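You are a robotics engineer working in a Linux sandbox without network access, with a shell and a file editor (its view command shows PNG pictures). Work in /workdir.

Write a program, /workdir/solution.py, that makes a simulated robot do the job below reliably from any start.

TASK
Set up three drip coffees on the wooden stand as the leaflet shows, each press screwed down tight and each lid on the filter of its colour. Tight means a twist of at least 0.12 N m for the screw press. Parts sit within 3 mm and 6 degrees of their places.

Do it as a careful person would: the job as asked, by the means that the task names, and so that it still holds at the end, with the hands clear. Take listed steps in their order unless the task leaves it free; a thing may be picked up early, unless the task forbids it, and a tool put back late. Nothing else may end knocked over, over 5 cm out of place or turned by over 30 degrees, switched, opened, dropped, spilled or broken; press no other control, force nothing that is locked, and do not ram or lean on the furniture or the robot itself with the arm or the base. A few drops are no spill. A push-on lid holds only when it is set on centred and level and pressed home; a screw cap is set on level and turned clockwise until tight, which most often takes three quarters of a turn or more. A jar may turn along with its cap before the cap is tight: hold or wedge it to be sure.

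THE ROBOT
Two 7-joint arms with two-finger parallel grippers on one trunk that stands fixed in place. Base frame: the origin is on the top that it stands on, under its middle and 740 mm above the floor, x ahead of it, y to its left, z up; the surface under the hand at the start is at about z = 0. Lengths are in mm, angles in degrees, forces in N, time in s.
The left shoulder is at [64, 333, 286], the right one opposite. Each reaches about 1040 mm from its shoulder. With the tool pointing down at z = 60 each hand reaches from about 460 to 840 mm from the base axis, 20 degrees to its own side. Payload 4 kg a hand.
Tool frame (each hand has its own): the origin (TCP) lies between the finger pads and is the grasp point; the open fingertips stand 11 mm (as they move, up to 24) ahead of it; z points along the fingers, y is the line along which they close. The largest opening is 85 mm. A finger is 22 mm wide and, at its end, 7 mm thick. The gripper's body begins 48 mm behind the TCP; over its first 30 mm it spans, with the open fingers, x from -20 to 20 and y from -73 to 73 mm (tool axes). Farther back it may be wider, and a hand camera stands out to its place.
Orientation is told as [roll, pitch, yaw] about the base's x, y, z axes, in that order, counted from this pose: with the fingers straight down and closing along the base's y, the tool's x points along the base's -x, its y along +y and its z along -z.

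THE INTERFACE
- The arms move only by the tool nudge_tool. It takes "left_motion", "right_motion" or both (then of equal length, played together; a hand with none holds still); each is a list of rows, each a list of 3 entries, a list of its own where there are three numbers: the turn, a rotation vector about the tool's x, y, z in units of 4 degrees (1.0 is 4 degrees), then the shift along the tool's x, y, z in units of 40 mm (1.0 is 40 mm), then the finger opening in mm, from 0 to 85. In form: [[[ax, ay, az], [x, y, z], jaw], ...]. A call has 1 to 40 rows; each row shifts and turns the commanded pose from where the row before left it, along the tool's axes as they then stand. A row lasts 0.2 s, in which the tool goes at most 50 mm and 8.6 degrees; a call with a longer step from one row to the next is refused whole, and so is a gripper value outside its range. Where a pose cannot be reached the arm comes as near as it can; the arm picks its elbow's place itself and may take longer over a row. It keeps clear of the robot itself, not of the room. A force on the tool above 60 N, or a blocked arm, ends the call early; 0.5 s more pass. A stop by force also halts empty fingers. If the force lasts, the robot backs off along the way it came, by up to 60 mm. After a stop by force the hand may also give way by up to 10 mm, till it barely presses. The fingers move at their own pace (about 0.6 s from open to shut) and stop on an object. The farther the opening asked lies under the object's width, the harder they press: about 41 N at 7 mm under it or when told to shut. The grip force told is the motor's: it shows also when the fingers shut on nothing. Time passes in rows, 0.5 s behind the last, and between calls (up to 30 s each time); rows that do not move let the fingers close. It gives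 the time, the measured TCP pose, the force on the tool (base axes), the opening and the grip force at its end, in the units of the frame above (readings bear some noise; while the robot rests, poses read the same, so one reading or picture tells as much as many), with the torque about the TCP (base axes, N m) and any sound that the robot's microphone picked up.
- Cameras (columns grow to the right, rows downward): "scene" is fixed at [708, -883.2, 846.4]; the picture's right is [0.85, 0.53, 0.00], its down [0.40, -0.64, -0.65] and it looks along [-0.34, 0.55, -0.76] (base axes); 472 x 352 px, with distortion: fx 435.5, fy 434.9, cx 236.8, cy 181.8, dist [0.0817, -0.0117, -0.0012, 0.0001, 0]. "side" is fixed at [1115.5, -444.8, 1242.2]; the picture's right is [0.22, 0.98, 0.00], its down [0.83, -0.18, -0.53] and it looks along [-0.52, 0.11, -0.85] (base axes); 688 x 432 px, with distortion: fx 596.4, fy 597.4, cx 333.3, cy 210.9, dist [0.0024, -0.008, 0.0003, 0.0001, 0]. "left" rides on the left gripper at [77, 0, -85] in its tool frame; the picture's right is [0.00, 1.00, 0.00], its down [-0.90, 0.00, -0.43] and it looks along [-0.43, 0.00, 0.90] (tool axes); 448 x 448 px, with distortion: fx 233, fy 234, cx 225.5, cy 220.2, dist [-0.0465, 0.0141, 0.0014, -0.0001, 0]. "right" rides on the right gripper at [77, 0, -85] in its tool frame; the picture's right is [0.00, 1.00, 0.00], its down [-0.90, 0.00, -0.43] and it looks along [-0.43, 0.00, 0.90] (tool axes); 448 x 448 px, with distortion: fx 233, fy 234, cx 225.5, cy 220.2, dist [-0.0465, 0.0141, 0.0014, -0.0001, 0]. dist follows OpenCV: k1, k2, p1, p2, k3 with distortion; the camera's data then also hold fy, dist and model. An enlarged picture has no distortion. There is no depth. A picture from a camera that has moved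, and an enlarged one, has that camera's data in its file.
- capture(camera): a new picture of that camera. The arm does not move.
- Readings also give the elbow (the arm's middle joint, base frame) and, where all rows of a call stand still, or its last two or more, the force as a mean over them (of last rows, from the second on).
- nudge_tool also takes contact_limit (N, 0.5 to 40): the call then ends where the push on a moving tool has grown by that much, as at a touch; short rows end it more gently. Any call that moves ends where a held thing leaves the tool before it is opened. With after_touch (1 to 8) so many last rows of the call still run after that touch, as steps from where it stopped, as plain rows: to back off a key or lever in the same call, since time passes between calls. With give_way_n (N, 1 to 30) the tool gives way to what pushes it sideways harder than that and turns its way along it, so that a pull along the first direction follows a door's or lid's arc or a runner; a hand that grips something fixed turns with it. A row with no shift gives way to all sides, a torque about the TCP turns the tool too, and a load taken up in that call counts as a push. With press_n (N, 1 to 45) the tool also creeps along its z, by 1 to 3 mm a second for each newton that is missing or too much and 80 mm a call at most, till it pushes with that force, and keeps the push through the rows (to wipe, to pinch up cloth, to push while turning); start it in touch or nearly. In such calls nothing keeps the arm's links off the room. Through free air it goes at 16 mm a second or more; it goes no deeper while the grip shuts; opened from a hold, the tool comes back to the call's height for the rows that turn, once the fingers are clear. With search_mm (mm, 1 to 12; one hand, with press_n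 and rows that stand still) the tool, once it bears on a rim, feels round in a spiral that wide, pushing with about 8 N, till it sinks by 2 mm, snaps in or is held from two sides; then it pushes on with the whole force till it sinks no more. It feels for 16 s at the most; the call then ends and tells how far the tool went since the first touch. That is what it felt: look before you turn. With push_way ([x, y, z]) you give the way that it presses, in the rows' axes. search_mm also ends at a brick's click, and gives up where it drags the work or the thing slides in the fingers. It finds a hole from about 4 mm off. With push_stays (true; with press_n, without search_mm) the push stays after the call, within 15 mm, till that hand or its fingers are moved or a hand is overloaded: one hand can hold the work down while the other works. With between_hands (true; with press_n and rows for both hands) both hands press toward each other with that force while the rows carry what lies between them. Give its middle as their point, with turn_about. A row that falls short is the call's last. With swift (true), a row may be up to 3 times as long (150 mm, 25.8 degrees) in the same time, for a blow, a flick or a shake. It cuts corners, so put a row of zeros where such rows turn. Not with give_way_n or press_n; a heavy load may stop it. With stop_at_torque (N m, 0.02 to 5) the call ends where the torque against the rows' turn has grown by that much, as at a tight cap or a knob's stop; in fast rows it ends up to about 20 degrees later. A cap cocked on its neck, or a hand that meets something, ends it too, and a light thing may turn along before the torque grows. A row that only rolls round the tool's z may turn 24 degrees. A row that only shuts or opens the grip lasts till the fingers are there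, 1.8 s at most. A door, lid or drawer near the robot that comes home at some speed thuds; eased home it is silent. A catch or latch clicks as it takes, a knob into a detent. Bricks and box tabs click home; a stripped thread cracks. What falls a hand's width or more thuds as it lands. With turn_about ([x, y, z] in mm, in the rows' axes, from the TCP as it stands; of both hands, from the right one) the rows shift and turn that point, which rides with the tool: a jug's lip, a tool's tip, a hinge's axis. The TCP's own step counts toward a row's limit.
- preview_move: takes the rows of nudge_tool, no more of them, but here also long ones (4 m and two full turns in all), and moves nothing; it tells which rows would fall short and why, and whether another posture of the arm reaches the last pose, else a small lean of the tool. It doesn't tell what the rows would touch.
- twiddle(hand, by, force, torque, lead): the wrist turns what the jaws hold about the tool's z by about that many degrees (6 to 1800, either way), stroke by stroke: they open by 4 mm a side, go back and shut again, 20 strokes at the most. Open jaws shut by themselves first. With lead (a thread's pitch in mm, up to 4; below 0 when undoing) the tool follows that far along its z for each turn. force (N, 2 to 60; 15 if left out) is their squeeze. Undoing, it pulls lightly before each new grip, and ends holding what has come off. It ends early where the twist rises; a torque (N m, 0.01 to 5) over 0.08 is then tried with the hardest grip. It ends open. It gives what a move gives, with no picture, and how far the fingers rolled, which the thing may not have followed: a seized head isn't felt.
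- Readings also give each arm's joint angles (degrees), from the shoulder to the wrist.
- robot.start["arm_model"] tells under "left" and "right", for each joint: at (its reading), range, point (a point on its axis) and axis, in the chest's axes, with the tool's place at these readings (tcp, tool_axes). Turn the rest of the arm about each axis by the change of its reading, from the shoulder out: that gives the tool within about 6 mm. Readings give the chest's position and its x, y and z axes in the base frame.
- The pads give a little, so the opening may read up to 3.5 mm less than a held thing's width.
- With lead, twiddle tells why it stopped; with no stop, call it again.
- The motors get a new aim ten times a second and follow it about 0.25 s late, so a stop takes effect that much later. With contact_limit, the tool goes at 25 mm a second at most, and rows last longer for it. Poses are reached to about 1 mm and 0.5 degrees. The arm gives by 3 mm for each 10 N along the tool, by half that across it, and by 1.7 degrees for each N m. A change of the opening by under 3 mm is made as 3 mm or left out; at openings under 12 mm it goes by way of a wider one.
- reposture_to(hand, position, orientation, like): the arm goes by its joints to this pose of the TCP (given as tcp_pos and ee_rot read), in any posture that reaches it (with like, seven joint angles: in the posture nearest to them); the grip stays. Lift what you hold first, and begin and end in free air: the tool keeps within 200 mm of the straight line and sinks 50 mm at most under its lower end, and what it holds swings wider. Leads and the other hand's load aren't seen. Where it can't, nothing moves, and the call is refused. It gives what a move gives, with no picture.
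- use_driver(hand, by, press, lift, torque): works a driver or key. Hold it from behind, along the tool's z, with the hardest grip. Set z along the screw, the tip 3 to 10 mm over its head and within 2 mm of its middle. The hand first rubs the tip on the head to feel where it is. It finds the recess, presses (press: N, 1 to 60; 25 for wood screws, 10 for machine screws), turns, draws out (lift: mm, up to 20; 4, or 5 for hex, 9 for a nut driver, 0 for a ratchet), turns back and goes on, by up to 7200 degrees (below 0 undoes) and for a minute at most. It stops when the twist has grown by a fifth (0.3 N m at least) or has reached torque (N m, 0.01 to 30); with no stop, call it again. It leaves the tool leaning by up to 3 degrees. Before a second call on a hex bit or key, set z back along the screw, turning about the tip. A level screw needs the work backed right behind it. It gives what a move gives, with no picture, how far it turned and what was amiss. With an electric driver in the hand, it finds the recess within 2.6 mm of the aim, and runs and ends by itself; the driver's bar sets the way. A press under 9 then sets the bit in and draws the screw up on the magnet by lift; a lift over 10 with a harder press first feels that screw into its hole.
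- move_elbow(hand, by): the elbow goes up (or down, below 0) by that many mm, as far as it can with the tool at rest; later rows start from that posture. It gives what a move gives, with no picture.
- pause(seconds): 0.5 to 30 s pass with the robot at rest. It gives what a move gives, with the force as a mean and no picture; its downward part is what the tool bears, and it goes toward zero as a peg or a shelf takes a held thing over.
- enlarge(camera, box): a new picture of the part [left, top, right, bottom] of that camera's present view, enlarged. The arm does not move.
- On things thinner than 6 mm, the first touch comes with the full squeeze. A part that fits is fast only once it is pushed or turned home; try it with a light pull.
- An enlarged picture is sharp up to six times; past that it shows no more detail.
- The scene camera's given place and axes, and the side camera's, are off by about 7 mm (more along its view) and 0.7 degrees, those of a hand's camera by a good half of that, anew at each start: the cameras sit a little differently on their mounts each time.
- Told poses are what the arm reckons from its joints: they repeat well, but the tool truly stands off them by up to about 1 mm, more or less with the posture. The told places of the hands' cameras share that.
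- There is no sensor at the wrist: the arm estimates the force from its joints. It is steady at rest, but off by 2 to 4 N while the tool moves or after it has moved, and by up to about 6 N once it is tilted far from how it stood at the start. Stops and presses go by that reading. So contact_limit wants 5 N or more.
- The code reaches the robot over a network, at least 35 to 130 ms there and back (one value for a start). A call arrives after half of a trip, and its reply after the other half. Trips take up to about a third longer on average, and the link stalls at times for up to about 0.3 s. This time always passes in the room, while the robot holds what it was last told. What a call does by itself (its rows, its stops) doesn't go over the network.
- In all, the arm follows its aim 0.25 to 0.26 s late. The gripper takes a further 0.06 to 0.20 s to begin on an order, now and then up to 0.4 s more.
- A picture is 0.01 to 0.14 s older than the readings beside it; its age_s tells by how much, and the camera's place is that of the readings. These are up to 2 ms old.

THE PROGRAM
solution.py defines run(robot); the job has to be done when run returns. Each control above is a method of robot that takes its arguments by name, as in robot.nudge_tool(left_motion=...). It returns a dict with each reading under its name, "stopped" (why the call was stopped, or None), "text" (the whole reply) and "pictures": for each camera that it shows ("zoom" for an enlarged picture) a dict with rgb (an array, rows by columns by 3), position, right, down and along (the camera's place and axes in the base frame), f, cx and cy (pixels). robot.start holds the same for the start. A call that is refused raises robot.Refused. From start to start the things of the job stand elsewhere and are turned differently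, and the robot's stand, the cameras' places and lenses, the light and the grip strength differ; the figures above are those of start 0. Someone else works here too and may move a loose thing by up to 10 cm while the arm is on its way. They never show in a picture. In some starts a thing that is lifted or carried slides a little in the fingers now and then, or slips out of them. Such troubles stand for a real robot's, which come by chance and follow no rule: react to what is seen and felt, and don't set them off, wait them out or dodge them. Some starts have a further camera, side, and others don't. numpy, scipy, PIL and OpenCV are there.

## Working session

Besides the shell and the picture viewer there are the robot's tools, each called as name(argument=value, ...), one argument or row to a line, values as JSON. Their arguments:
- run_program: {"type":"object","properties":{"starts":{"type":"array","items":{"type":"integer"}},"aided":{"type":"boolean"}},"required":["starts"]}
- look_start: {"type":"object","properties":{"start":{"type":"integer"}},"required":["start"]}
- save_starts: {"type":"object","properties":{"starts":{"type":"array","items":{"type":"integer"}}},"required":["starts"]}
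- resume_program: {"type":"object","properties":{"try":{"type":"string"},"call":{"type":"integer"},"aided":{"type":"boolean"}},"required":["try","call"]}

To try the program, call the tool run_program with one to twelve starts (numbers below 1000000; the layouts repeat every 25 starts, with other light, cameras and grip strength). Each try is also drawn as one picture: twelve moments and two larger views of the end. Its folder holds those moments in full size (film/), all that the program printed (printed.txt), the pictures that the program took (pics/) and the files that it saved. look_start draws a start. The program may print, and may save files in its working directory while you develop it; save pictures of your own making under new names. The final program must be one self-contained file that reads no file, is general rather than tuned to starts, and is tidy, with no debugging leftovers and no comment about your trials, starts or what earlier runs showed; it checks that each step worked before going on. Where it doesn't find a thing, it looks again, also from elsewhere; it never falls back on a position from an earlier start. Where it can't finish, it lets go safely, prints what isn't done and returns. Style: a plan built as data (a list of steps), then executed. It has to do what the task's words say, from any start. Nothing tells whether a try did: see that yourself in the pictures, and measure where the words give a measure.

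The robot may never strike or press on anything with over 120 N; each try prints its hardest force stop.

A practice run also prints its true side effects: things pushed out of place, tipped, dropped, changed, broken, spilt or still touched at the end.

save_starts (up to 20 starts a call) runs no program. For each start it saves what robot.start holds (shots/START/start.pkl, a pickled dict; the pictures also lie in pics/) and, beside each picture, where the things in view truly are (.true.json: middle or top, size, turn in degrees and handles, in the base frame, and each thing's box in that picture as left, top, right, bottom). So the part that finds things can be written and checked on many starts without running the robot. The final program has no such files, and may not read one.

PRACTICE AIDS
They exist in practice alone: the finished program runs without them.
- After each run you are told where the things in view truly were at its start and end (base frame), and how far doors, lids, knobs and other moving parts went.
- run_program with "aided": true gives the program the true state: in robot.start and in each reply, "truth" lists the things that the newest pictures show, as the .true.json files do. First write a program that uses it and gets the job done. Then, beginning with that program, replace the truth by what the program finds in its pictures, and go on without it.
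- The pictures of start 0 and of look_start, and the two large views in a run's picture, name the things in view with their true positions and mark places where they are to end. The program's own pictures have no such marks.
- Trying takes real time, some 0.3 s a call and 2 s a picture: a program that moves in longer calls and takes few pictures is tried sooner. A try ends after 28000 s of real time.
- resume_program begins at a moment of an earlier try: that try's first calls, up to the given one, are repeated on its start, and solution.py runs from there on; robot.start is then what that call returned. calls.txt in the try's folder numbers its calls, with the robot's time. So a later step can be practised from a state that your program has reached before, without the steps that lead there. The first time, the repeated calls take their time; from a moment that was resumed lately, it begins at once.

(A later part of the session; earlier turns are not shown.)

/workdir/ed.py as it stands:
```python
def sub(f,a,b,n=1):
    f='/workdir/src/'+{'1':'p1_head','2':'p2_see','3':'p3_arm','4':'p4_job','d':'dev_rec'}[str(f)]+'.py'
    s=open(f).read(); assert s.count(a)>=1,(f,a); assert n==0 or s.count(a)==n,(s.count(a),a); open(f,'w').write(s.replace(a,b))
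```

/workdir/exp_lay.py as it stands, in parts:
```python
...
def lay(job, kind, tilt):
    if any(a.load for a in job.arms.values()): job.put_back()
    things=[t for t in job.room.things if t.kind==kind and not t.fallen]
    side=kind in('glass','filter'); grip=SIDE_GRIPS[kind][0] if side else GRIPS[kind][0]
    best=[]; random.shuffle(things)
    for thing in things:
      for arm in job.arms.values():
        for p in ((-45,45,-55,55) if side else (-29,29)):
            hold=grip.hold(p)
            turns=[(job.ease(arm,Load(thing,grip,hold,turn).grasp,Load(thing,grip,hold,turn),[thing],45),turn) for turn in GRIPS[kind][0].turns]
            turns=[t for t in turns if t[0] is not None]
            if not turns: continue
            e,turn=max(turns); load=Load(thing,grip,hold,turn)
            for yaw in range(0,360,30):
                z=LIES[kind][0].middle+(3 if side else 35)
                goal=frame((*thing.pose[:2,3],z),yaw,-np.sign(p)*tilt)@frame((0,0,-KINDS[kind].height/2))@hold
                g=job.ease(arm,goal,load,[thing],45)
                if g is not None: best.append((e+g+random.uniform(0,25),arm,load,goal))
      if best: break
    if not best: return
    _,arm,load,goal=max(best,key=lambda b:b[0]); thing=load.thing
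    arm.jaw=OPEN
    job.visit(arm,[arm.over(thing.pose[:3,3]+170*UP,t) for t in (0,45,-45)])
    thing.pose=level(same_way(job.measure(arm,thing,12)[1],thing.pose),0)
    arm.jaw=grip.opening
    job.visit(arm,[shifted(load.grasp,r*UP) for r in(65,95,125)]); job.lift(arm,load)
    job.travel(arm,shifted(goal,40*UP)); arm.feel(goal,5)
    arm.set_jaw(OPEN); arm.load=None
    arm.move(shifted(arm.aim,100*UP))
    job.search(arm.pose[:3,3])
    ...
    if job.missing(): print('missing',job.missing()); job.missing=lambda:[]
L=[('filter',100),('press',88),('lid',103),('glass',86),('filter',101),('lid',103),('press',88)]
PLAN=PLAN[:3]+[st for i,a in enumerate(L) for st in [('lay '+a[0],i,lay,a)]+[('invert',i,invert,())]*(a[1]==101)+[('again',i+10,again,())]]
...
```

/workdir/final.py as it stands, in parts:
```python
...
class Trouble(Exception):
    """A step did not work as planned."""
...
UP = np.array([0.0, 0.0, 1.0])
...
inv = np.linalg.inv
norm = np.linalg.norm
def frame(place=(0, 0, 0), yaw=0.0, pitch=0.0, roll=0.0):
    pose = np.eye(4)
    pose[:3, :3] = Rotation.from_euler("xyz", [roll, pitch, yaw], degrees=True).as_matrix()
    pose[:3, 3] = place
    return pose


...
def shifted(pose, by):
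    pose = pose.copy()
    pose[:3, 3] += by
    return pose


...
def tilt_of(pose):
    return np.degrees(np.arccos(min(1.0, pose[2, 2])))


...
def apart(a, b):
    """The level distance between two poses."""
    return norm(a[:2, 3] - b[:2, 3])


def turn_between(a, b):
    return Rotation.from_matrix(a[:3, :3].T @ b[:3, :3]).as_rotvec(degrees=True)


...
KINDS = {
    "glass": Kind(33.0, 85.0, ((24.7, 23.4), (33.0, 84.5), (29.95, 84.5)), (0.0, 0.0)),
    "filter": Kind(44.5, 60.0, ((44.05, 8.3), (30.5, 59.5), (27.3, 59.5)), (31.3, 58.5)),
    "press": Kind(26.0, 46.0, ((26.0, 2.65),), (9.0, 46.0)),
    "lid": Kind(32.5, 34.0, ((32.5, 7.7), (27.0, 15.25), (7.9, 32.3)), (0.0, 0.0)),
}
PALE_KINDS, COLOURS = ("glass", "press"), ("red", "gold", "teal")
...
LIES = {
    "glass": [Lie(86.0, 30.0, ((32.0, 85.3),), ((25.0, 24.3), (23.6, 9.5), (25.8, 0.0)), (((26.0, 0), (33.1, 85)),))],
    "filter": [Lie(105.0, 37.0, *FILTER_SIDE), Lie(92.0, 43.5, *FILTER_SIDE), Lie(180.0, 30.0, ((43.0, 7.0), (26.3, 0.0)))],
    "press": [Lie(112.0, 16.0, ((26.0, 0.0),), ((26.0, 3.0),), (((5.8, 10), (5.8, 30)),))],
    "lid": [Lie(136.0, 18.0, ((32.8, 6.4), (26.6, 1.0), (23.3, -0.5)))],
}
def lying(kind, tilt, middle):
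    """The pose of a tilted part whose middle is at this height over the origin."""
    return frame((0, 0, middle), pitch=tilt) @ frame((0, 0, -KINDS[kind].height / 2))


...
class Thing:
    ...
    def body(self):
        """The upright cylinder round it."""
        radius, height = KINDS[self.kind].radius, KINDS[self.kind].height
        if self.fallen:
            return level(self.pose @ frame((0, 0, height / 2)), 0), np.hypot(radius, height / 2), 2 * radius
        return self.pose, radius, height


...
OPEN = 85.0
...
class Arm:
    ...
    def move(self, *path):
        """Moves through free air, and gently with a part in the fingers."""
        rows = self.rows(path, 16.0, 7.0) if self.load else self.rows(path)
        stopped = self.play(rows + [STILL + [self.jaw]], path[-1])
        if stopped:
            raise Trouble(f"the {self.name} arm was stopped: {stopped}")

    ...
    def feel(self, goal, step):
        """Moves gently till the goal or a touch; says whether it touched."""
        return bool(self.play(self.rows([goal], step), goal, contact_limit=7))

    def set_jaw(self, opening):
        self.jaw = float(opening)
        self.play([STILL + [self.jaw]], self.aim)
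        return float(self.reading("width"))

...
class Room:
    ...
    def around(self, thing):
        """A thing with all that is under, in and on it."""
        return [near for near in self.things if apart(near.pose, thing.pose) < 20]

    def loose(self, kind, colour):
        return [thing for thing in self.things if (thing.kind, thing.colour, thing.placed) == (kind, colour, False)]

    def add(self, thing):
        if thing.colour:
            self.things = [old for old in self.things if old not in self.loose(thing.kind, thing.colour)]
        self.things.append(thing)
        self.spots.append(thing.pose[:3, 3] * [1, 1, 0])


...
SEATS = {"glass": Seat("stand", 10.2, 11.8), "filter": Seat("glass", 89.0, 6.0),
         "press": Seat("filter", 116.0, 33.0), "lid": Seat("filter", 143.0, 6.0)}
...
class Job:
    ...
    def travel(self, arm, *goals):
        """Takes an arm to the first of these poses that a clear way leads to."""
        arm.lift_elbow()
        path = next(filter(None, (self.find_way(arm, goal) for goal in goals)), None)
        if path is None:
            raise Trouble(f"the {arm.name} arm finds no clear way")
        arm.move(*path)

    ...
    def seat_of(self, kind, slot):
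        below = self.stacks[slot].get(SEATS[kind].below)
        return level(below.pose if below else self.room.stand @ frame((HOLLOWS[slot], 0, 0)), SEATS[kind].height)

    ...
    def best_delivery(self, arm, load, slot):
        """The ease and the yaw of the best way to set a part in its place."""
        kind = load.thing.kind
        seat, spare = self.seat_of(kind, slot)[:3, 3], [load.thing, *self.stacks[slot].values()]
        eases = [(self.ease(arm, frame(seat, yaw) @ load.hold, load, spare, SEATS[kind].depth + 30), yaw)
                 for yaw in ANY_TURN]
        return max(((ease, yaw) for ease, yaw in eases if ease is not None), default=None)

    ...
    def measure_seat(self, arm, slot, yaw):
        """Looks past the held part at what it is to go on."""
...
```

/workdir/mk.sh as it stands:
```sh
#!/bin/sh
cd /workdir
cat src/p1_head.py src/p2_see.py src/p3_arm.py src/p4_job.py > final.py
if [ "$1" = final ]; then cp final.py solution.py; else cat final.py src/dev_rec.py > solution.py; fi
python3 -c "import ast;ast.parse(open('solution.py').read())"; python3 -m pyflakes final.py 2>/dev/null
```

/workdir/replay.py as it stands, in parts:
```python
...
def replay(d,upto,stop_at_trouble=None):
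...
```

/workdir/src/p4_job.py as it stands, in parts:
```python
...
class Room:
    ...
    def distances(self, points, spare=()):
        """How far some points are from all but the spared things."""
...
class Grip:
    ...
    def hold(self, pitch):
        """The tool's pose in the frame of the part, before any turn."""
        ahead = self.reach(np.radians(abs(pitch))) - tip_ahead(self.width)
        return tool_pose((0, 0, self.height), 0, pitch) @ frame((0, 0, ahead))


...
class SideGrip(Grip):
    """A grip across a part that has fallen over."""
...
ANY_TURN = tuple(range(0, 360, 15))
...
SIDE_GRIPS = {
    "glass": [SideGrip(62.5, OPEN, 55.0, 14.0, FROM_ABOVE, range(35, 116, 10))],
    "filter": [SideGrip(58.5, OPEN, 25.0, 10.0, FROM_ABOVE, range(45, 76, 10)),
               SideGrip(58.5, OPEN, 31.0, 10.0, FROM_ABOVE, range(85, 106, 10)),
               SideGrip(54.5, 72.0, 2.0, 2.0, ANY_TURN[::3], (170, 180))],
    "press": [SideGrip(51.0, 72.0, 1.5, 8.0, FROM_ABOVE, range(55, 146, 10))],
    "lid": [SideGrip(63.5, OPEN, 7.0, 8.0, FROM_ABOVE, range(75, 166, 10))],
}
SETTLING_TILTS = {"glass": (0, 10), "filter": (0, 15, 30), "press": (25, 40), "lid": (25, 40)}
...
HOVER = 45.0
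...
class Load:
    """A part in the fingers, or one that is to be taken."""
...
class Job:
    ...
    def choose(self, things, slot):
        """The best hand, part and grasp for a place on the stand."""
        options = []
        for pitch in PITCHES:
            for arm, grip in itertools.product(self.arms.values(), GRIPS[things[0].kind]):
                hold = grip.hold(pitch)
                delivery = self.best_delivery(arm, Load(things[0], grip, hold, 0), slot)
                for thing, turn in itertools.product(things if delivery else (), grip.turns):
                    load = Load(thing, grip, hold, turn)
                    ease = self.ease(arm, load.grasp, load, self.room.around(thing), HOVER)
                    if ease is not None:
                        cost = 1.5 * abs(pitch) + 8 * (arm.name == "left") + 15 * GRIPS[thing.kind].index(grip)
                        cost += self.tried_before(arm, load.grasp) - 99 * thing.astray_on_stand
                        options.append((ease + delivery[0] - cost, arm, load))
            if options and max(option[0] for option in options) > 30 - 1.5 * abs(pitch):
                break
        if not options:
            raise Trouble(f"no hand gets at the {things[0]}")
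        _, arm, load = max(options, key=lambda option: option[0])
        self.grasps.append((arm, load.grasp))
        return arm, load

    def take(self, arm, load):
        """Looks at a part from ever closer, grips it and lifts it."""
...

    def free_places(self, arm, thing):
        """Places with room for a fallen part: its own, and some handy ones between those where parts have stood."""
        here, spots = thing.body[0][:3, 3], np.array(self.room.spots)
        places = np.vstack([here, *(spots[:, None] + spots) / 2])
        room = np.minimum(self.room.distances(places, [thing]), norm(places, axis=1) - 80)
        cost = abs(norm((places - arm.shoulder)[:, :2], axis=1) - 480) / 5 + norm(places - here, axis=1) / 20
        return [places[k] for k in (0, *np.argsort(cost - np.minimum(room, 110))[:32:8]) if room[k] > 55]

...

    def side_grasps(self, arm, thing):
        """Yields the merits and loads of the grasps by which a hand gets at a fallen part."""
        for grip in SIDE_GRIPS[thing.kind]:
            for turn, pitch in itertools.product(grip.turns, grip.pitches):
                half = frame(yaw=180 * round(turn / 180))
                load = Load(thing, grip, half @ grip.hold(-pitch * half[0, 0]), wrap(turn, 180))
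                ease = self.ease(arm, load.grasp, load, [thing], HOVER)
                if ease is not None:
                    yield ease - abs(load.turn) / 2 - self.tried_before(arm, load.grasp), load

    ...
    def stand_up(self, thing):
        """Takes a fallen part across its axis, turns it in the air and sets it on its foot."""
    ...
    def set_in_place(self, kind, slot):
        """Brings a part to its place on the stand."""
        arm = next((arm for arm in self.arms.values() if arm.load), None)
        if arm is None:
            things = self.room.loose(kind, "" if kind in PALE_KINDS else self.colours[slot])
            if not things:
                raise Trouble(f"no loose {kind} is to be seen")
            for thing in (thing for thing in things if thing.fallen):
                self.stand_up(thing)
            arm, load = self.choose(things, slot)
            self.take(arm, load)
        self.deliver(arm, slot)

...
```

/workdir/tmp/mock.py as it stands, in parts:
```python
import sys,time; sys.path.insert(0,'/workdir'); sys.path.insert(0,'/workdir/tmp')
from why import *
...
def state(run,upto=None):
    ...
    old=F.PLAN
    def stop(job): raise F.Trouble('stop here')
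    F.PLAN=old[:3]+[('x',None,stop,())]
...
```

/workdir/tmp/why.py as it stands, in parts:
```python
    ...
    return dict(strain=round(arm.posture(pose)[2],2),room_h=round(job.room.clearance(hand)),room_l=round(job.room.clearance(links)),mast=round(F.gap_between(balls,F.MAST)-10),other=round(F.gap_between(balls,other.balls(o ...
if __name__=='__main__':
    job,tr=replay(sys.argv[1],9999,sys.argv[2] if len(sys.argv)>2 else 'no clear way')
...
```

```bash
cd /workdir && python3 - <<'E'
from ed import sub
sub(4,'SideGrip(54.5, 72.0, 2.0, 2.0, ANY_TURN[::3], (170, 180))','SideGrip(54.5, 66.0, 2.0, 1.5, ANY_TURN[::3], (180,))')
sub(4,'SideGrip(51.0, 72.0, 1.5, 8.0,','SideGrip(51.0, 72.0, 1.5, 11.0,')
sub(4,'SideGrip(63.5, OPEN, 7.0, 8.0,','SideGrip(63.5, OPEN, 7.0, 10.0,')
s=open('src/p4_job.py').read()
a=s.index('    def free_places(self, arm, thing):'); b=s.index('    def side_grasps(self, arm, thing):')
s=s[:a]+'''    def free_places(self, thing):
        """Roomy places for a fallen part, near its own; they lie between those where parts have been."""
        here, spots = thing.body[0][:3, 3], np.array(self.room.spots)
        places, free = np.vstack([here, *(spots[:, None] + spots) / 2]), []
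        room = np.minimum(self.room.distances(places, [thing]), norm(places, axis=1) - 80)
        for k in (0, *np.argsort(norm(places - here, axis=1) / 15 - np.minimum(room, 110))):
            if room[k] > 55 and all(norm(places[k] - place) > 70 for place in free):
                free.append(places[k])
        return free[:9]

    def landings(self, thing):
        """Yields merits and poses for a fallen part: on its foot or, less good, lying where it is easy to take."""
        kind = thing.kind
        lie, grip = LIES[kind][0], SIDE_GRIPS[kind][0]
        again = Load(thing, grip, grip.hold(45 - lie.tilt), 0)
        for place, yaw in itertools.product(self.free_places(thing), range(0, 360, 30)):
            for tilt in SETTLING_TILTS[kind]:
                yield -tilt / 5, frame(place + 28 * np.sin(np.radians(tilt)) * UP, yaw, tilt)
            grasp = frame(place, yaw) @ lying(kind, lie.tilt, lie.middle) @ again.hold
            ease = max(self.ease(arm, grasp, again, [thing], HOVER) or -np.inf for arm in self.arms.values())
            if ease > -np.inf:
                yield ease - 60, frame(place, yaw) @ lying(kind, min(tilt_of(thing.pose), lie.tilt + 25), lie.middle)

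'''+s[b:]
open('src/p4_job.py','w').write(s)
sub(4,'''        options = []
        for arm in self.arms.values():
            landings = list(self.landings(arm, thing))
            for (taking, load), (merit, pose) in itertools.product(self.side_grasps(arm, thing), landings):
                ease = self.ease(arm, shifted(pose @ load.hold, 12 * UP), load, [thing], HOVER)
                if ease is not None:
                    options.append((taking + merit + ease, arm, load, pose @ load.hold))
''','''        landings, options = list(self.landings(thing)), []
        for arm in self.arms.values():
            for (taking, load), (merit, pose) in itertools.product(self.side_grasps(arm, thing), landings):
                end = pose @ load.hold
                ease = self.ease(arm, shifted(end, 12 * UP), load, [thing], HOVER)
                if ease is not None:
                    way = apart(load.grasp, end) / 30 + norm(turn_between(load.grasp, end)) / 8
                    options.append((taking + merit + ease - way, arm, load, end))
''')
sub(4,'''            for thing in (thing for thing in things if thing.fallen):
                self.stand_up(thing)
            arm, load = self.choose(things, slot)
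''','''            if all(thing.fallen for thing in things):
                self.stand_up(things[0])
            arm, load = self.choose([thing for thing in things if not thing.fallen], slot)
''')
E
sed -n '/def ease/,/def take/p' src/p4_job.py
```

```text
    def ease(self, arm, pose, load, spare, rise):
        """How well a hand gets down to a grasp and up again; None if it does not."""
        strain = arm.posture(pose)[2]
        if strain > 1 or tilt_of(pose @ FINGERS_DOWN) > 75:
            return None
        poses = pose, shifted(pose, rise * UP), arm.raised(pose, 120)
        gap = min(self.gap(arm, there, spare, load.grip.opening) for there in poses)
        return min(gap, 25) - 40 * strain ** 3 - abs(arm.polar(pose)[3]) / 20 if gap > 3 else None

    def best_delivery(self, arm, load, slot):
        """The ease and the yaw of the best way to set a part in its place."""
        kind = load.thing.kind
        seat, spare = self.seat_of(kind, slot)[:3, 3], [load.thing, *self.stacks[slot].values()]
        eases = [(self.ease(arm, frame(seat, yaw) @ load.hold, load, spare, SEATS[kind].depth + 30), yaw)
                 for yaw in ANY_TURN]
        return max(((ease, yaw) for ease, yaw in eases if ease is not None), default=None)

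    def tried_before(self, arm, grasp):
        """The cost of a grasp that is like earlier ones which came to nothing."""
        return sum(8 + 20 * (norm(turn_between(old, grasp)) < 40) for hand, old in self.grasps
                   if hand is arm and apart(old, grasp) < 20)

    def choose(self, things, slot):
        """The best hand, part and grasp for a place on the stand."""
        options = []
        for pitch in PITCHES:
            for arm, grip in itertools.product(self.arms.values(), GRIPS[things[0].kind]):
                hold = grip.hold(pitch)
                delivery = self.best_delivery(arm, Load(things[0], grip, hold, 0), slot)
                for thing, turn in itertools.product(things if delivery else (), grip.turns):
                    load = Load(thing, grip, hold, turn)
                    ease = self.ease(arm, load.grasp, load, self.room.around(thing), HOVER)
                    if ease is not None:
                        cost = 1.5 * abs(pitch) + 8 * (arm.name == "left") + 15 * GRIPS[thing.kind].index(grip)
                        cost += self.tried_before(arm, load.grasp) - 99 * thing.astray_on_stand
                        options.append((ease + delivery[0] - cost, arm, load))
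            if options and max(option[0] for option in options) > 30 - 1.5 * abs(pitch):
                break
        if not options:
            raise Trouble(f"no hand gets at the {things[0]}")
        _, arm, load = max(options, key=lambda option: option[0])
        self.grasps.append((arm, load.grasp))
        return arm, load

    def take(self, arm, load):
```

```bash
cd /workdir && python3 - <<'E'
from ed import sub
sub(4,'''        """How well a hand gets down to a grasp and up again; None if it does not."""''','''        """How well a hand gets down to a grasp and up again; NO_WAY if it does not."""''')
sub(4,'''> 75:
            return None''','''> 75:
            return NO_WAY''')
sub(4,'/ 20 if gap > 3 else None','/ 20 if gap > 3 else NO_WAY')
sub(4,'''        eases = [(self.ease(arm, frame(seat, yaw) @ load.hold, load, spare, SEATS[kind].depth + 30), yaw)
                 for yaw in ANY_TURN]
        return max(((ease, yaw) for ease, yaw in eases if ease is not None), default=None)
''','''        return max((self.ease(arm, frame(seat, yaw) @ load.hold, load, spare, SEATS[kind].depth + 30), yaw)
                   for yaw in ANY_TURN)
''')
sub(4,'''                delivery = self.best_delivery(arm, Load(things[0], grip, hold, 0), slot)
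                for thing, turn in itertools.product(things if delivery else (), grip.turns):
                    load = Load(thing, grip, hold, turn)
                    ease = self.ease(arm, load.grasp, load, self.room.around(thing), HOVER)
                    if ease is not None:
''','''                delivery, _ = self.best_delivery(arm, Load(things[0], grip, hold, 0), slot)
                for thing, turn in itertools.product(things, grip.turns):
                    load = Load(thing, grip, hold, turn)
                    ease = delivery + self.ease(arm, load.grasp, load, self.room.around(thing), HOVER)
                    if ease > NO_WAY:
''')
sub(4,'options.append((ease + delivery[0] - cost, arm, load))','options.append((ease - cost, arm, load))')
sub(4,'self.room.around(thing), HOVER) is None:','self.room.around(thing), HOVER) == NO_WAY:')
sub(4,'''[thing], HOVER) or -np.inf for arm in self.arms.values())
            if ease > -np.inf:''','''[thing], HOVER) for arm in self.arms.values())
            if ease > NO_WAY:''')
sub(4,'if ease is not None:','if ease > NO_WAY:',0)
sub(4,'''        delivery = self.best_delivery(arm, load, slot)
        if delivery is None:
''','''        ease, yaw = self.best_delivery(arm, load, slot)
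        if ease == NO_WAY:
''')
sub(4,'seat = frame(self.measure_seat(arm, slot, delivery[1])[:3, 3], delivery[1])','seat = frame(self.measure_seat(arm, slot, yaw)[:3, 3], yaw)')
sub(4,'''            return -np.inf
''','''            return NO_WAY
''')
sub(4,'''WAY_HEIGHTS = (0, 130, 165, 200, 240, 290, 340, 400, 470)
''','''WAY_HEIGHTS = (0, 130, 165, 200, 240, 290, 340, 400, 470)
NO_WAY = -np.inf
''')
sub(4,'beside it; below 0 if out of reach','beside it; NO_WAY if out of reach')
E
./mk.sh; cat > tmp/mc.py <<'E'
import sys,time,pickle,os,copy,random,itertools; sys.path.insert(0,'/workdir'); sys.path.insert(0,'/workdir/tmp')
from why import *
from final import *
def base(run):
    f=f'/workdir/tmp/st_{run}.pkl'
    if not os.path.exists(f):
        old=F.PLAN
        def stop(job): raise F.Trouble('stop here')
        F.PLAN=old[:4]+[('x',None,stop,())]
        job,_=replay(run,9999,'stop here'); F.PLAN=old
        for a in job.arms.values(): a.robot=None
        job.first_views=[]
        pickle.dump(job,open(f,'wb'))
    return pickle.load(open(f,'rb'))
def staged(job,kind,slot):
    job=copy.deepcopy(job)
    for k in KINDS:
        for s in range(3):
            L=job.room.loose(k,'' if k in PALE_KINDS else job.colours[s]); t=random.choice(L)
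            if (k,s)==(kind,slot): return job,t
            t.pose=job.seat_of(k,s); t.placed=True; job.stacks[s][k]=t
def can_stand(job,thing):
    L=list(job.landings(thing)); res='none' if L else 'noplace'
    for arm in job.arms.values():
        for m,load in job.side_grasps(arm,thing):
            if res=='none': res='noland'
            for mm,p in L:
                if job.ease(arm,shifted(p@load.hold,12*UP),load,[thing],HOVER)>NO_WAY:
                    if tilt_of(p)<60: return 'ok'
                    res='relay'
    return res
if __name__=='__main__':
  random.seed(int(sys.argv[2])); np.random.seed(int(sys.argv[2]))
  B=[base(f'027_start{n}') for n in (50,51,52,53,54,55,56,57,58,59,60,62)]
  for kind in KINDS:
    out=[]
    while len(out)<int(sys.argv[3]):
        k=random.randrange(12); slot=random.randrange(3); job,t=staged(B[k],kind,slot)
        p=t.pose[:3,3]+(job.seat_of(kind,slot)[:3,3]-t.pose[:3,3])*random.uniform(0,.6); p=(p+np.random.normal(0,40,3))*[1,1,0]
        fallen=sys.argv[1]=='fallen'; lie=LIES[kind][0]
        t.pose=frame(p,random.uniform(0,360))@(lying(kind,lie.tilt,lie.middle) if fallen else np.eye(4))
        need={'glass':40,'filter':42,'press':26,'lid':30}[kind] if fallen else KINDS[kind].radius
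        room=min(job.room.distances(p[None],[t])[0]+0,norm(p)-60,norm(p-job.arms['left'].shoulder*[1,1,0])-60,norm(p-job.arms['right'].shoulder*[1,1,0])-60)
        if room<need: continue
        if fallen: r=can_stand(job,t)
        else:
            try: job.choose([t],slot); r='ok'
            except Trouble: r='none'
        out.append(r)
        if r not in('ok','relay'):
            n=min((x for x in job.room.things if x is not t),key=lambda x:apart(x.pose,frame(p)))
            print('  ',kind,r,'lay',k,p[:2],'room %.0f'%room,'near',n,n.placed,round(apart(n.pose,frame(p))),'stand',(inv(job.room.stand)@frame(p))[:2,3],'leaf',(inv(job.room.leaflet)@frame(p))[:2,3],flush=True)
    print(kind,{r:out.count(r) for r in set(out)},flush=True)
E
python3 tmp/mc.py up 1 0 >/dev/null; (timeout 500 python3 tmp/mc.py up 1 100 > tmp/mc_up.txt &); timeout 420 python3 tmp/mc.py fallen 1 60 > tmp/mc_f.txt; cat tmp/mc_up.txt tmp/mc_f.txt
```

```text
glass {'ok': 100}
   filter none lay 9 [ 137. -246.] room 54 near press False 128 stand [ -91. -139.] leaf [ -89. -437.]
filter {'ok': 99, 'none': 1}
press {'ok': 100}
   glass none lay 2 [ 238. -221.] room 46 near teal filter False 93 stand [-74. -99.] leaf [ -48. -395.]
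   glass none lay 6 [ 231. -251.] room 52 near teal filter False 97 stand [ -60. -137.] leaf [ -58. -424.]
   glass none lay 3 [375.  73.] room 53 near glass False 86 stand [-87. 206.] leaf [ -52. -111.]
   glass none lay 1 [386.  60.] room 47 near glass False 80 stand [-145.  200.] leaf [ -87. -108.]
glass {'relay': 2, 'ok': 54, 'none': 4}
   filter none lay 5 [ 319. -192.] room 47 near gold filter True 110 stand [-48. 100.] leaf [ -77. -420.]
filter {'relay': 3, 'ok': 56, 'none': 1}
   press none lay 1 [ 560. -126.] room 48 near press False 74 stand [110. 198.] leaf [ 168. -103.]
   press none lay 7 [ 476. -359.] room 28 near glass True 92 stand [203. -26.] leaf [ 206. -325.]
   press none lay 4 [ 438. -525.] room 41 near gold lid False 74 stand [ 331. -124.] leaf [ 226. -421.]
   press none lay 11 [ 413. -380.] room 33 near glass True 94 stand [152. -86.] leaf [  87. -398.]
   press none lay 10 [ 517. -219.] room 26 near glass True 82 stand [138.  79.] leaf [  85. -208.]
   press none lay 3 [ 487. -380.] room 41 near press False 67 stand [315. -34.] leaf [ 360. -330.]
   press none lay 3 [ 474. -174.] room 43 near gold lid False 76 stand [158. 102.] leaf [ 197. -202.]
   press none lay 10 [ 530. -229.] room 28 near glass True 90 stand [155.  81.] leaf [ 102. -206.]
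press {'relay': 5, 'ok': 47, 'none': 8}
   lid none lay 2 [ 475. -389.] room 37 near teal lid False 83 stand [212. -50.] leaf [ 238. -346.]
   lid none lay 3 [381. -90.] room 30 near gold lid False 63 stand [34. 95.] leaf [  73. -215.]
   lid none lay 2 [ 536. -418.] room 41 near teal lid False 74 stand [275. -27.] leaf [ 301. -324.]
lid {'relay': 15, 'ok': 42, 'none': 3}
```

```bash
cd /workdir && python3 - <<'E'
from ed import sub
sub(2,'''    core: tuple         # (radius, height) of the body that hides edges behind it
''','''    core: tuple         # (radius, height) of the body that hides edges behind it
    solids: tuple       # (radius, height) of cylinders that together hold it
''')
sub(2,'(29.95, 84.5)), (0.0, 0.0)),','(29.95, 84.5)), (0.0, 0.0), ((33, 85),)),')
sub(2,'(31.3, 58.5)),','(31.3, 58.5), ((44.5, 60),)),')
sub(2,'(9.0, 46.0)),','(9.0, 46.0), ((26, 4), (12, 46))),')
sub(2,'(7.9, 32.3)), (0.0, 0.0)),','(7.9, 32.3)), (0.0, 0.0), ((32.5, 20), (12, 34))),')
sub(2,'''        return self.pose, radius, height
''','''        return self.pose, radius, height

    @property
    def solids(self):
        """Upright cylinders (x, y, z, radius, height) that together hold it."""
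        pose, *whole = self.body
        return [(*pose[:3, 3], *size) for size in ([whole] if self.fallen else KINDS[self.kind].solids)]
''')
sub(4,'''        gaps = [np.full(len(points), np.inf)]
        for pose, radius, height in (thing.body for thing in self.things if thing not in spare):
            local = points - pose[:3, 3]
            gaps.append(np.hypot(np.maximum(norm(local[:, :2], axis=1) - radius, 0), np.maximum(local[:, 2] - height, 0)))
''','''        solids = np.reshape([solid for thing in self.things if thing not in spare for solid in thing.solids], (-1, 5))
        local, radii, halves = points[:, None] - solids[:, :3], solids[:, 3], solids[:, 4] / 2
        outside = np.maximum([norm(local[..., :2], axis=2) - radii, abs(local[..., 2] - halves) - halves], 0)
        gaps = [norm(outside, axis=0).min(axis=1, initial=np.inf)]
''')
sub(4,'SideGrip(62.5, OPEN,','SideGrip(62.5, 78.0,')
sub(4,'SideGrip(51.0, 72.0,','SideGrip(51.0, 65.0,')
sub(4,'SideGrip(63.5, OPEN,','SideGrip(63.5, 77.0,')
E
./mk.sh; (timeout 400 python3 tmp/mc.py fallen 2 60 > tmp/mc_up.txt &); timeout 420 python3 tmp/mc.py fallen 1 60 > tmp/mc_f.txt; sleep 20; cat tmp/mc_f.txt tmp/mc_up.txt
```

```text
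   glass none lay 2 [ 238. -221.] room 46 near teal filter False 93 stand [-74. -99.] leaf [ -48. -395.]
   glass none lay 1 [386.  60.] room 47 near glass False 80 stand [-145.  200.] leaf [ -87. -108.]
glass {'relay': 3, 'ok': 55, 'none': 2}
   filter none lay 5 [ 319. -192.] room 47 near gold filter True 110 stand [-48. 100.] leaf [ -77. -420.]
filter {'none': 1, 'relay': 3, 'ok': 56}
   press none lay 7 [ 476. -359.] room 28 near glass True 92 stand [203. -26.] leaf [ 206. -325.]
   press none lay 11 [ 413. -380.] room 33 near glass True 94 stand [152. -86.] leaf [  87. -398.]
   press none lay 10 [ 517. -219.] room 26 near glass True 82 stand [138.  79.] leaf [  85. -208.]
   press none lay 10 [ 530. -229.] room 28 near glass True 90 stand [155.  81.] leaf [ 102. -206.]
press {'none': 4, 'relay': 5, 'ok': 51}
   lid none lay 3 [381. -90.] room 30 near gold lid False 63 stand [34. 95.] leaf [  73. -215.]
lid {'relay': 18, 'ok': 41, 'none': 1}
   glass none lay 3 [448.  -9.] room 43 near teal filter False 87 stand [ 23. 200.] leaf [  57. -111.]
glass {'ok': 58, 'relay': 1, 'none': 1}
   filter none lay 9 [  89. -177.] room 69 near glass True 135 stand [-173. -122.] leaf [-171. -421.]
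   filter none lay 9 [ 179. -233.] room 47 near glass True 110 stand [ -69. -100.] leaf [ -67. -397.]
filter {'ok': 56, 'relay': 2, 'none': 2}
   press none lay 10 [ 499. -197.] room 29 near glass True 82 stand [110.  82.] leaf [  56. -205.]
   press none lay 10 [ 535. -235.] room 27 near press False 64 stand [163.  80.] leaf [ 109. -207.]
   press none lay 7 [ 560. -378.] room 32 near press False 58 stand [274.  24.] leaf [ 279. -279.]
   press none lay 11 [ 491. -215.] room 28 near glass True 88 stand [80. 81.] leaf [  44. -221.]
   press none lay 0 [ 476. -185.] room 31 near glass True 96 stand [68. 84.] leaf [  48. -205.]
press {'ok': 52, 'relay': 3, 'none': 5}
   lid none lay 7 [ 436. -151.] room 32 near glass True 88 stand [22. 85.] leaf [  30. -206.]
   lid none lay 7 [ 498. -212.] room 37 near glass True 90 stand [109.  90.] leaf [ 118. -205.]
lid {'ok': 43, 'relay': 15, 'none': 2}
```

```bash
cd /workdir && python3 - <<'E'
s=open('exp_lay.py').read()
s=s.replace("if t[0] is not None]","if t[0]>NO_WAY]").replace("if g is not None:","if g>NO_WAY:")
s=s.replace("""    job.travel(arm,shifted(goal,40*UP)); arm.feel(goal,5)
    arm.set_jaw(OPEN); arm.load=None
    arm.move(shifted(arm.aim,100*UP))""","""    job.travel(arm,*[shifted(b[3],40*UP) for b in sorted(best,key=lambda b:-b[0]) if b[2] is load]); arm.feel(shifted(arm.aim,-40*UP),5)
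    arm.set_jaw(OPEN); arm.load=None
    arm.move(shifted(arm.aim,100*UP))""")
s=s.replace("""        job.travel(arm,shifted(goal,40*UP)); arm.feel(goal,5)
""","""        job.travel(arm,*[shifted(b[3],40*UP) for b in sorted(best,key=lambda b:-b[0]) if b[2] is load]); arm.feel(shifted(arm.aim,-40*UP),5)
""")
s=s.replace("L=[('filter',100),('press',88),('lid',103),('glass',86),('filter',101),('lid',103),('press',88)]","L=[('filter',101),('press',88),('lid',103),('filter',101),('press',88),('glass',86)]")
s+='''
_said=set()
def print(*a):
    t=' '.join(map(str,a))[:70]
    if t not in _said or 'stood' in t: _said.add(t); _bi.print(t)
'''
open('exp_lay.py','w').write(s)
E
cat final.py exp_lay.py src/dev_rec.py > solution.py
```

```text
(no output)
```

run_program(
  starts=[75,77,81,85],
  aided=true,
)

```text
start 75: the program ran to its end; ended at 455 s after 218 calls; force stops 0; side effects: none; picture: runs/029_start75/film.png
truly, at the start (base frame, mm): coffee stand middle [367.0, -190.0, 11.0], turned -49.0 degrees; milk glass middle [414.0, 41.0, 43.0], turned -92.0 degrees; red drip filter middle [160.0, 6.0, 30.0], turned -85.0 degrees; red filter lid middle [699.0, -354.0, 17.0], turned 32.0 degrees; milk glass middle [451.0, -110.0, 43.0], turned -48.0 degrees; gold drip filter middle [321.0, 179.0, 30.0], turned 82.0 degrees; gold filter lid middle [515.0, -535.0, 17.0], turned 150.0 degrees; milk glass middle [567.0, -211.0, 43.0], turned 19.0 degrees; teal drip filter middle [105.0, -140.0, 30.0], turned -44.0 degrees; teal filter lid middle [320.0, -446.0, 17.0], turned -150.0 degrees; screw press middle [537.0, -440.0, 23.0], turned 42.0 degrees; screw press middle [669.0, -253.0, 23.0], turned 152.0 degrees; screw press middle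 [217.0, -393.0, 23.0], turned 49.0 degrees; leaflet middle [661.0, 46.0, 133.0], turned -46.0 degrees
truly, at the end (base frame, mm): coffee stand middle [367.0, -190.0, 11.0], turned -49.0 degrees; milk glass middle [413.0, 36.0, 30.0], turned -88.0 degrees; red drip filter middle [160.0, 6.0, 30.0], turned -85.0 degrees; red filter lid middle [699.0, -354.0, 17.0], turned 32.0 degrees; milk glass middle [451.0, -110.0, 43.0], turned -48.0 degrees; gold drip filter middle [321.0, 179.0, 30.0], turned 82.0 degrees; gold filter lid middle [545.0, -505.0, 18.0], turned -108.0 degrees; milk glass middle [567.0, -211.0, 43.0], turned 19.0 degrees; teal drip filter middle [123.0, -80.0, 37.0], turned 80.0 degrees; teal filter lid middle [320.0, -446.0, 17.0], turned -150.0 degrees; screw press middle [547.0, -428.0, 18.0], turned 18.0 degrees; screw press middle [664.0, -270.0, 18.0], turned -137.0 degrees; screw press middle [217.0, -393.0, 23.0], turned 49.0 degrees
again: no hand gets at the fallen teal filter
lay press: the left arm finds no clear way
lay glass: the left arm finds no clear way
Not done: again; again; again; again; again; again

start 77: the program ran to its end; ended at 1302 s after 689 calls; force stops 0; side effects: none; picture: runs/029_start77/film.png
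truly, at the start (base frame, mm): coffee stand middle [360.0, -206.0, 11.0], turned -45.0 degrees; milk glass middle [439.0, -130.0, 43.0], turned -134.0 degrees; red drip filter middle [150.0, 98.0, 30.0], turned 29.0 degrees; red filter lid middle [800.0, -186.0, 17.0], turned 61.0 degrees; milk glass middle [483.0, -29.0, 43.0], turned 123.0 degrees; gold drip filter middle [359.0, 56.0, 30.0], turned -19.0 degrees; gold filter lid middle [578.0, -478.0, 17.0], turned -93.0 degrees; milk glass middle [300.0, -389.0, 43.0], turned -118.0 degrees; teal drip filter middle [151.0, -203.0, 30.0], turned 128.0 degrees; teal filter lid middle [552.0, -350.0, 17.0], turned 128.0 degrees; screw press middle [409.0, -414.0, 23.0], turned 31.0 degrees; screw press middle [647.0, -305.0, 23.0], turned -13.0 degrees; screw press middle [742.0, -426.0, 23.0], turned 116.0 degrees; leaflet middle [615.0, 86.0, 133.0], turned -45.0 degrees
truly, at the end (base frame, mm): coffee stand middle [360.0, -206.0, 11.0], turned -45.0 degrees; milk glass middle [439.0, -130.0, 43.0], turned -134.0 degrees; red drip filter middle [88.0, 133.0, 30.0], turned -75.0 degrees; red filter lid middle [800.0, -186.0, 17.0], turned 61.0 degrees; milk glass middle [405.0, 9.0, 43.0], turned -58.0 degrees; gold drip filter middle [374.0, 142.0, 30.0], turned 180.0 degrees; gold filter lid middle [775.0, -314.0, 17.0], turned 132.0 degrees; milk glass middle [300.0, -389.0, 43.0], turned -118.0 degrees; teal drip filter middle [151.0, -203.0, 30.0], turned 128.0 degrees; teal filter lid middle [552.0, -350.0, 17.0], turned 128.0 degrees; screw press middle [409.0, -414.0, 23.0], turned 31.0 degrees; screw press middle [647.0, -305.0, 23.0], turned -13.0 degrees; screw press middle [643.0, -388.0,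 23.0], turned 108.0 degrees
again: the fingers did not get the red filter
  stood up press 112
  stood up gold lid 137
again: the fingers did not get the gold filter
  stood up press 109
lay glass: the left arm finds no clear way
  stood up glass 86
Not done: again; again; again; again; again; again

start 81: the program ran to its end; ended at 1217 s after 534 calls; force stops 0; side effects: none; picture: runs/029_start81/film.png
truly, at the start (base frame, mm): coffee stand middle [372.0, -203.0, 11.0], turned -47.0 degrees; milk glass middle [210.0, -217.0, 43.0], turned -174.0 degrees; red drip filter middle [130.0, -82.0, 30.0], turned 126.0 degrees; red filter lid middle [582.0, -217.0, 17.0], turned 43.0 degrees; milk glass middle [735.0, -299.0, 43.0], turned -95.0 degrees; gold drip filter middle [226.0, 105.0, 30.0], turned 23.0 degrees; gold filter lid middle [507.0, -464.0, 17.0], turned -163.0 degrees; milk glass middle [493.0, -14.0, 43.0], turned 45.0 degrees; teal drip filter middle [302.0, -308.0, 30.0], turned 49.0 degrees; teal filter lid middle [642.0, -519.0, 17.0], turned -99.0 degrees; screw press middle [378.0, -420.0, 23.0], turned 63.0 degrees; screw press middle [572.0, -376.0, 23.0], turned 137.0 degrees; screw press middle [431.0, -91.0, 23.0], turned -156.0 degrees; leaflet middle [631.0, 71.0, 133.0], turned -46.0 degrees
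truly, at the end (base frame, mm): 
  stood up teal filter 105
  stood up press 114
  stood up teal lid 138
again: the fingers did not get the gold filter
  stood up press 113
  stood up glass 86
Not done: again; again; again

start 85: the program ran to its end; ended at 1626 s after 725 calls; force stops 0; side effects: none; picture: runs/029_start85/film.png
truly, at the start (base frame, mm): coffee stand middle [362.0, -179.0, 11.0], turned -44.0 degrees; milk glass middle [408.0, -37.0, 43.0], turned -142.0 degrees; red drip filter middle [192.0, 16.0, 30.0], turned 94.0 degrees; red filter lid middle [692.0, -475.0, 17.0], turned -48.0 degrees; milk glass middle [350.0, -368.0, 43.0], turned 44.0 degrees; gold drip filter middle [309.0, 183.0, 30.0], turned -40.0 degrees; gold filter lid middle [489.0, -407.0, 17.0], turned -100.0 degrees; milk glass middle [520.0, -129.0, 43.0], turned -38.0 degrees; teal drip filter middle [90.0, -108.0, 30.0], turned 148.0 degrees; teal filter lid middle [552.0, -538.0, 17.0], turned -22.0 degrees; screw press middle [592.0, -199.0, 23.0], turned -13.0 degrees; screw press middle [751.0, -250.0, 23.0], turned 44.0 degrees; screw press middle [645.0, -301.0, 23.0], turned 49.0 degrees; leaflet middle [661.0, 60.0, 133.0], turned -45.0 degrees
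truly, at the end (base frame, mm): 
again: the fingers did not get the gold filter
  stood up press 109
again: the red lid had to be laid down elsewhere first
  stood up red lid 137
  stood up teal filter 105
  stood up press 110
lay glass: the left arm finds no clear way
  stood up glass 86
Not done: again; again; again; again; again; again
```

```bash
cd /workdir && wc -l src/*.py && ls runs | tail -30
```

```text
   66 src/dev_rec.py
   98 src/p1_head.py
  585 src/p2_see.py
  226 src/p3_arm.py
  887 src/p4_job.py
 1862 total
024_start8
024_start9
025_start2
025_start26
025_start8
026_start2
026_start26
026_start6
026_start8
027_start50
027_start51
027_start52
027_start53
027_start54
027_start55
027_start56
027_start57
027_start58
027_start59
027_start60
027_start62
028_start75
028_start76
028_start78
028_start80
028_start83
029_start75
029_start77
029_start81
029_start85
```

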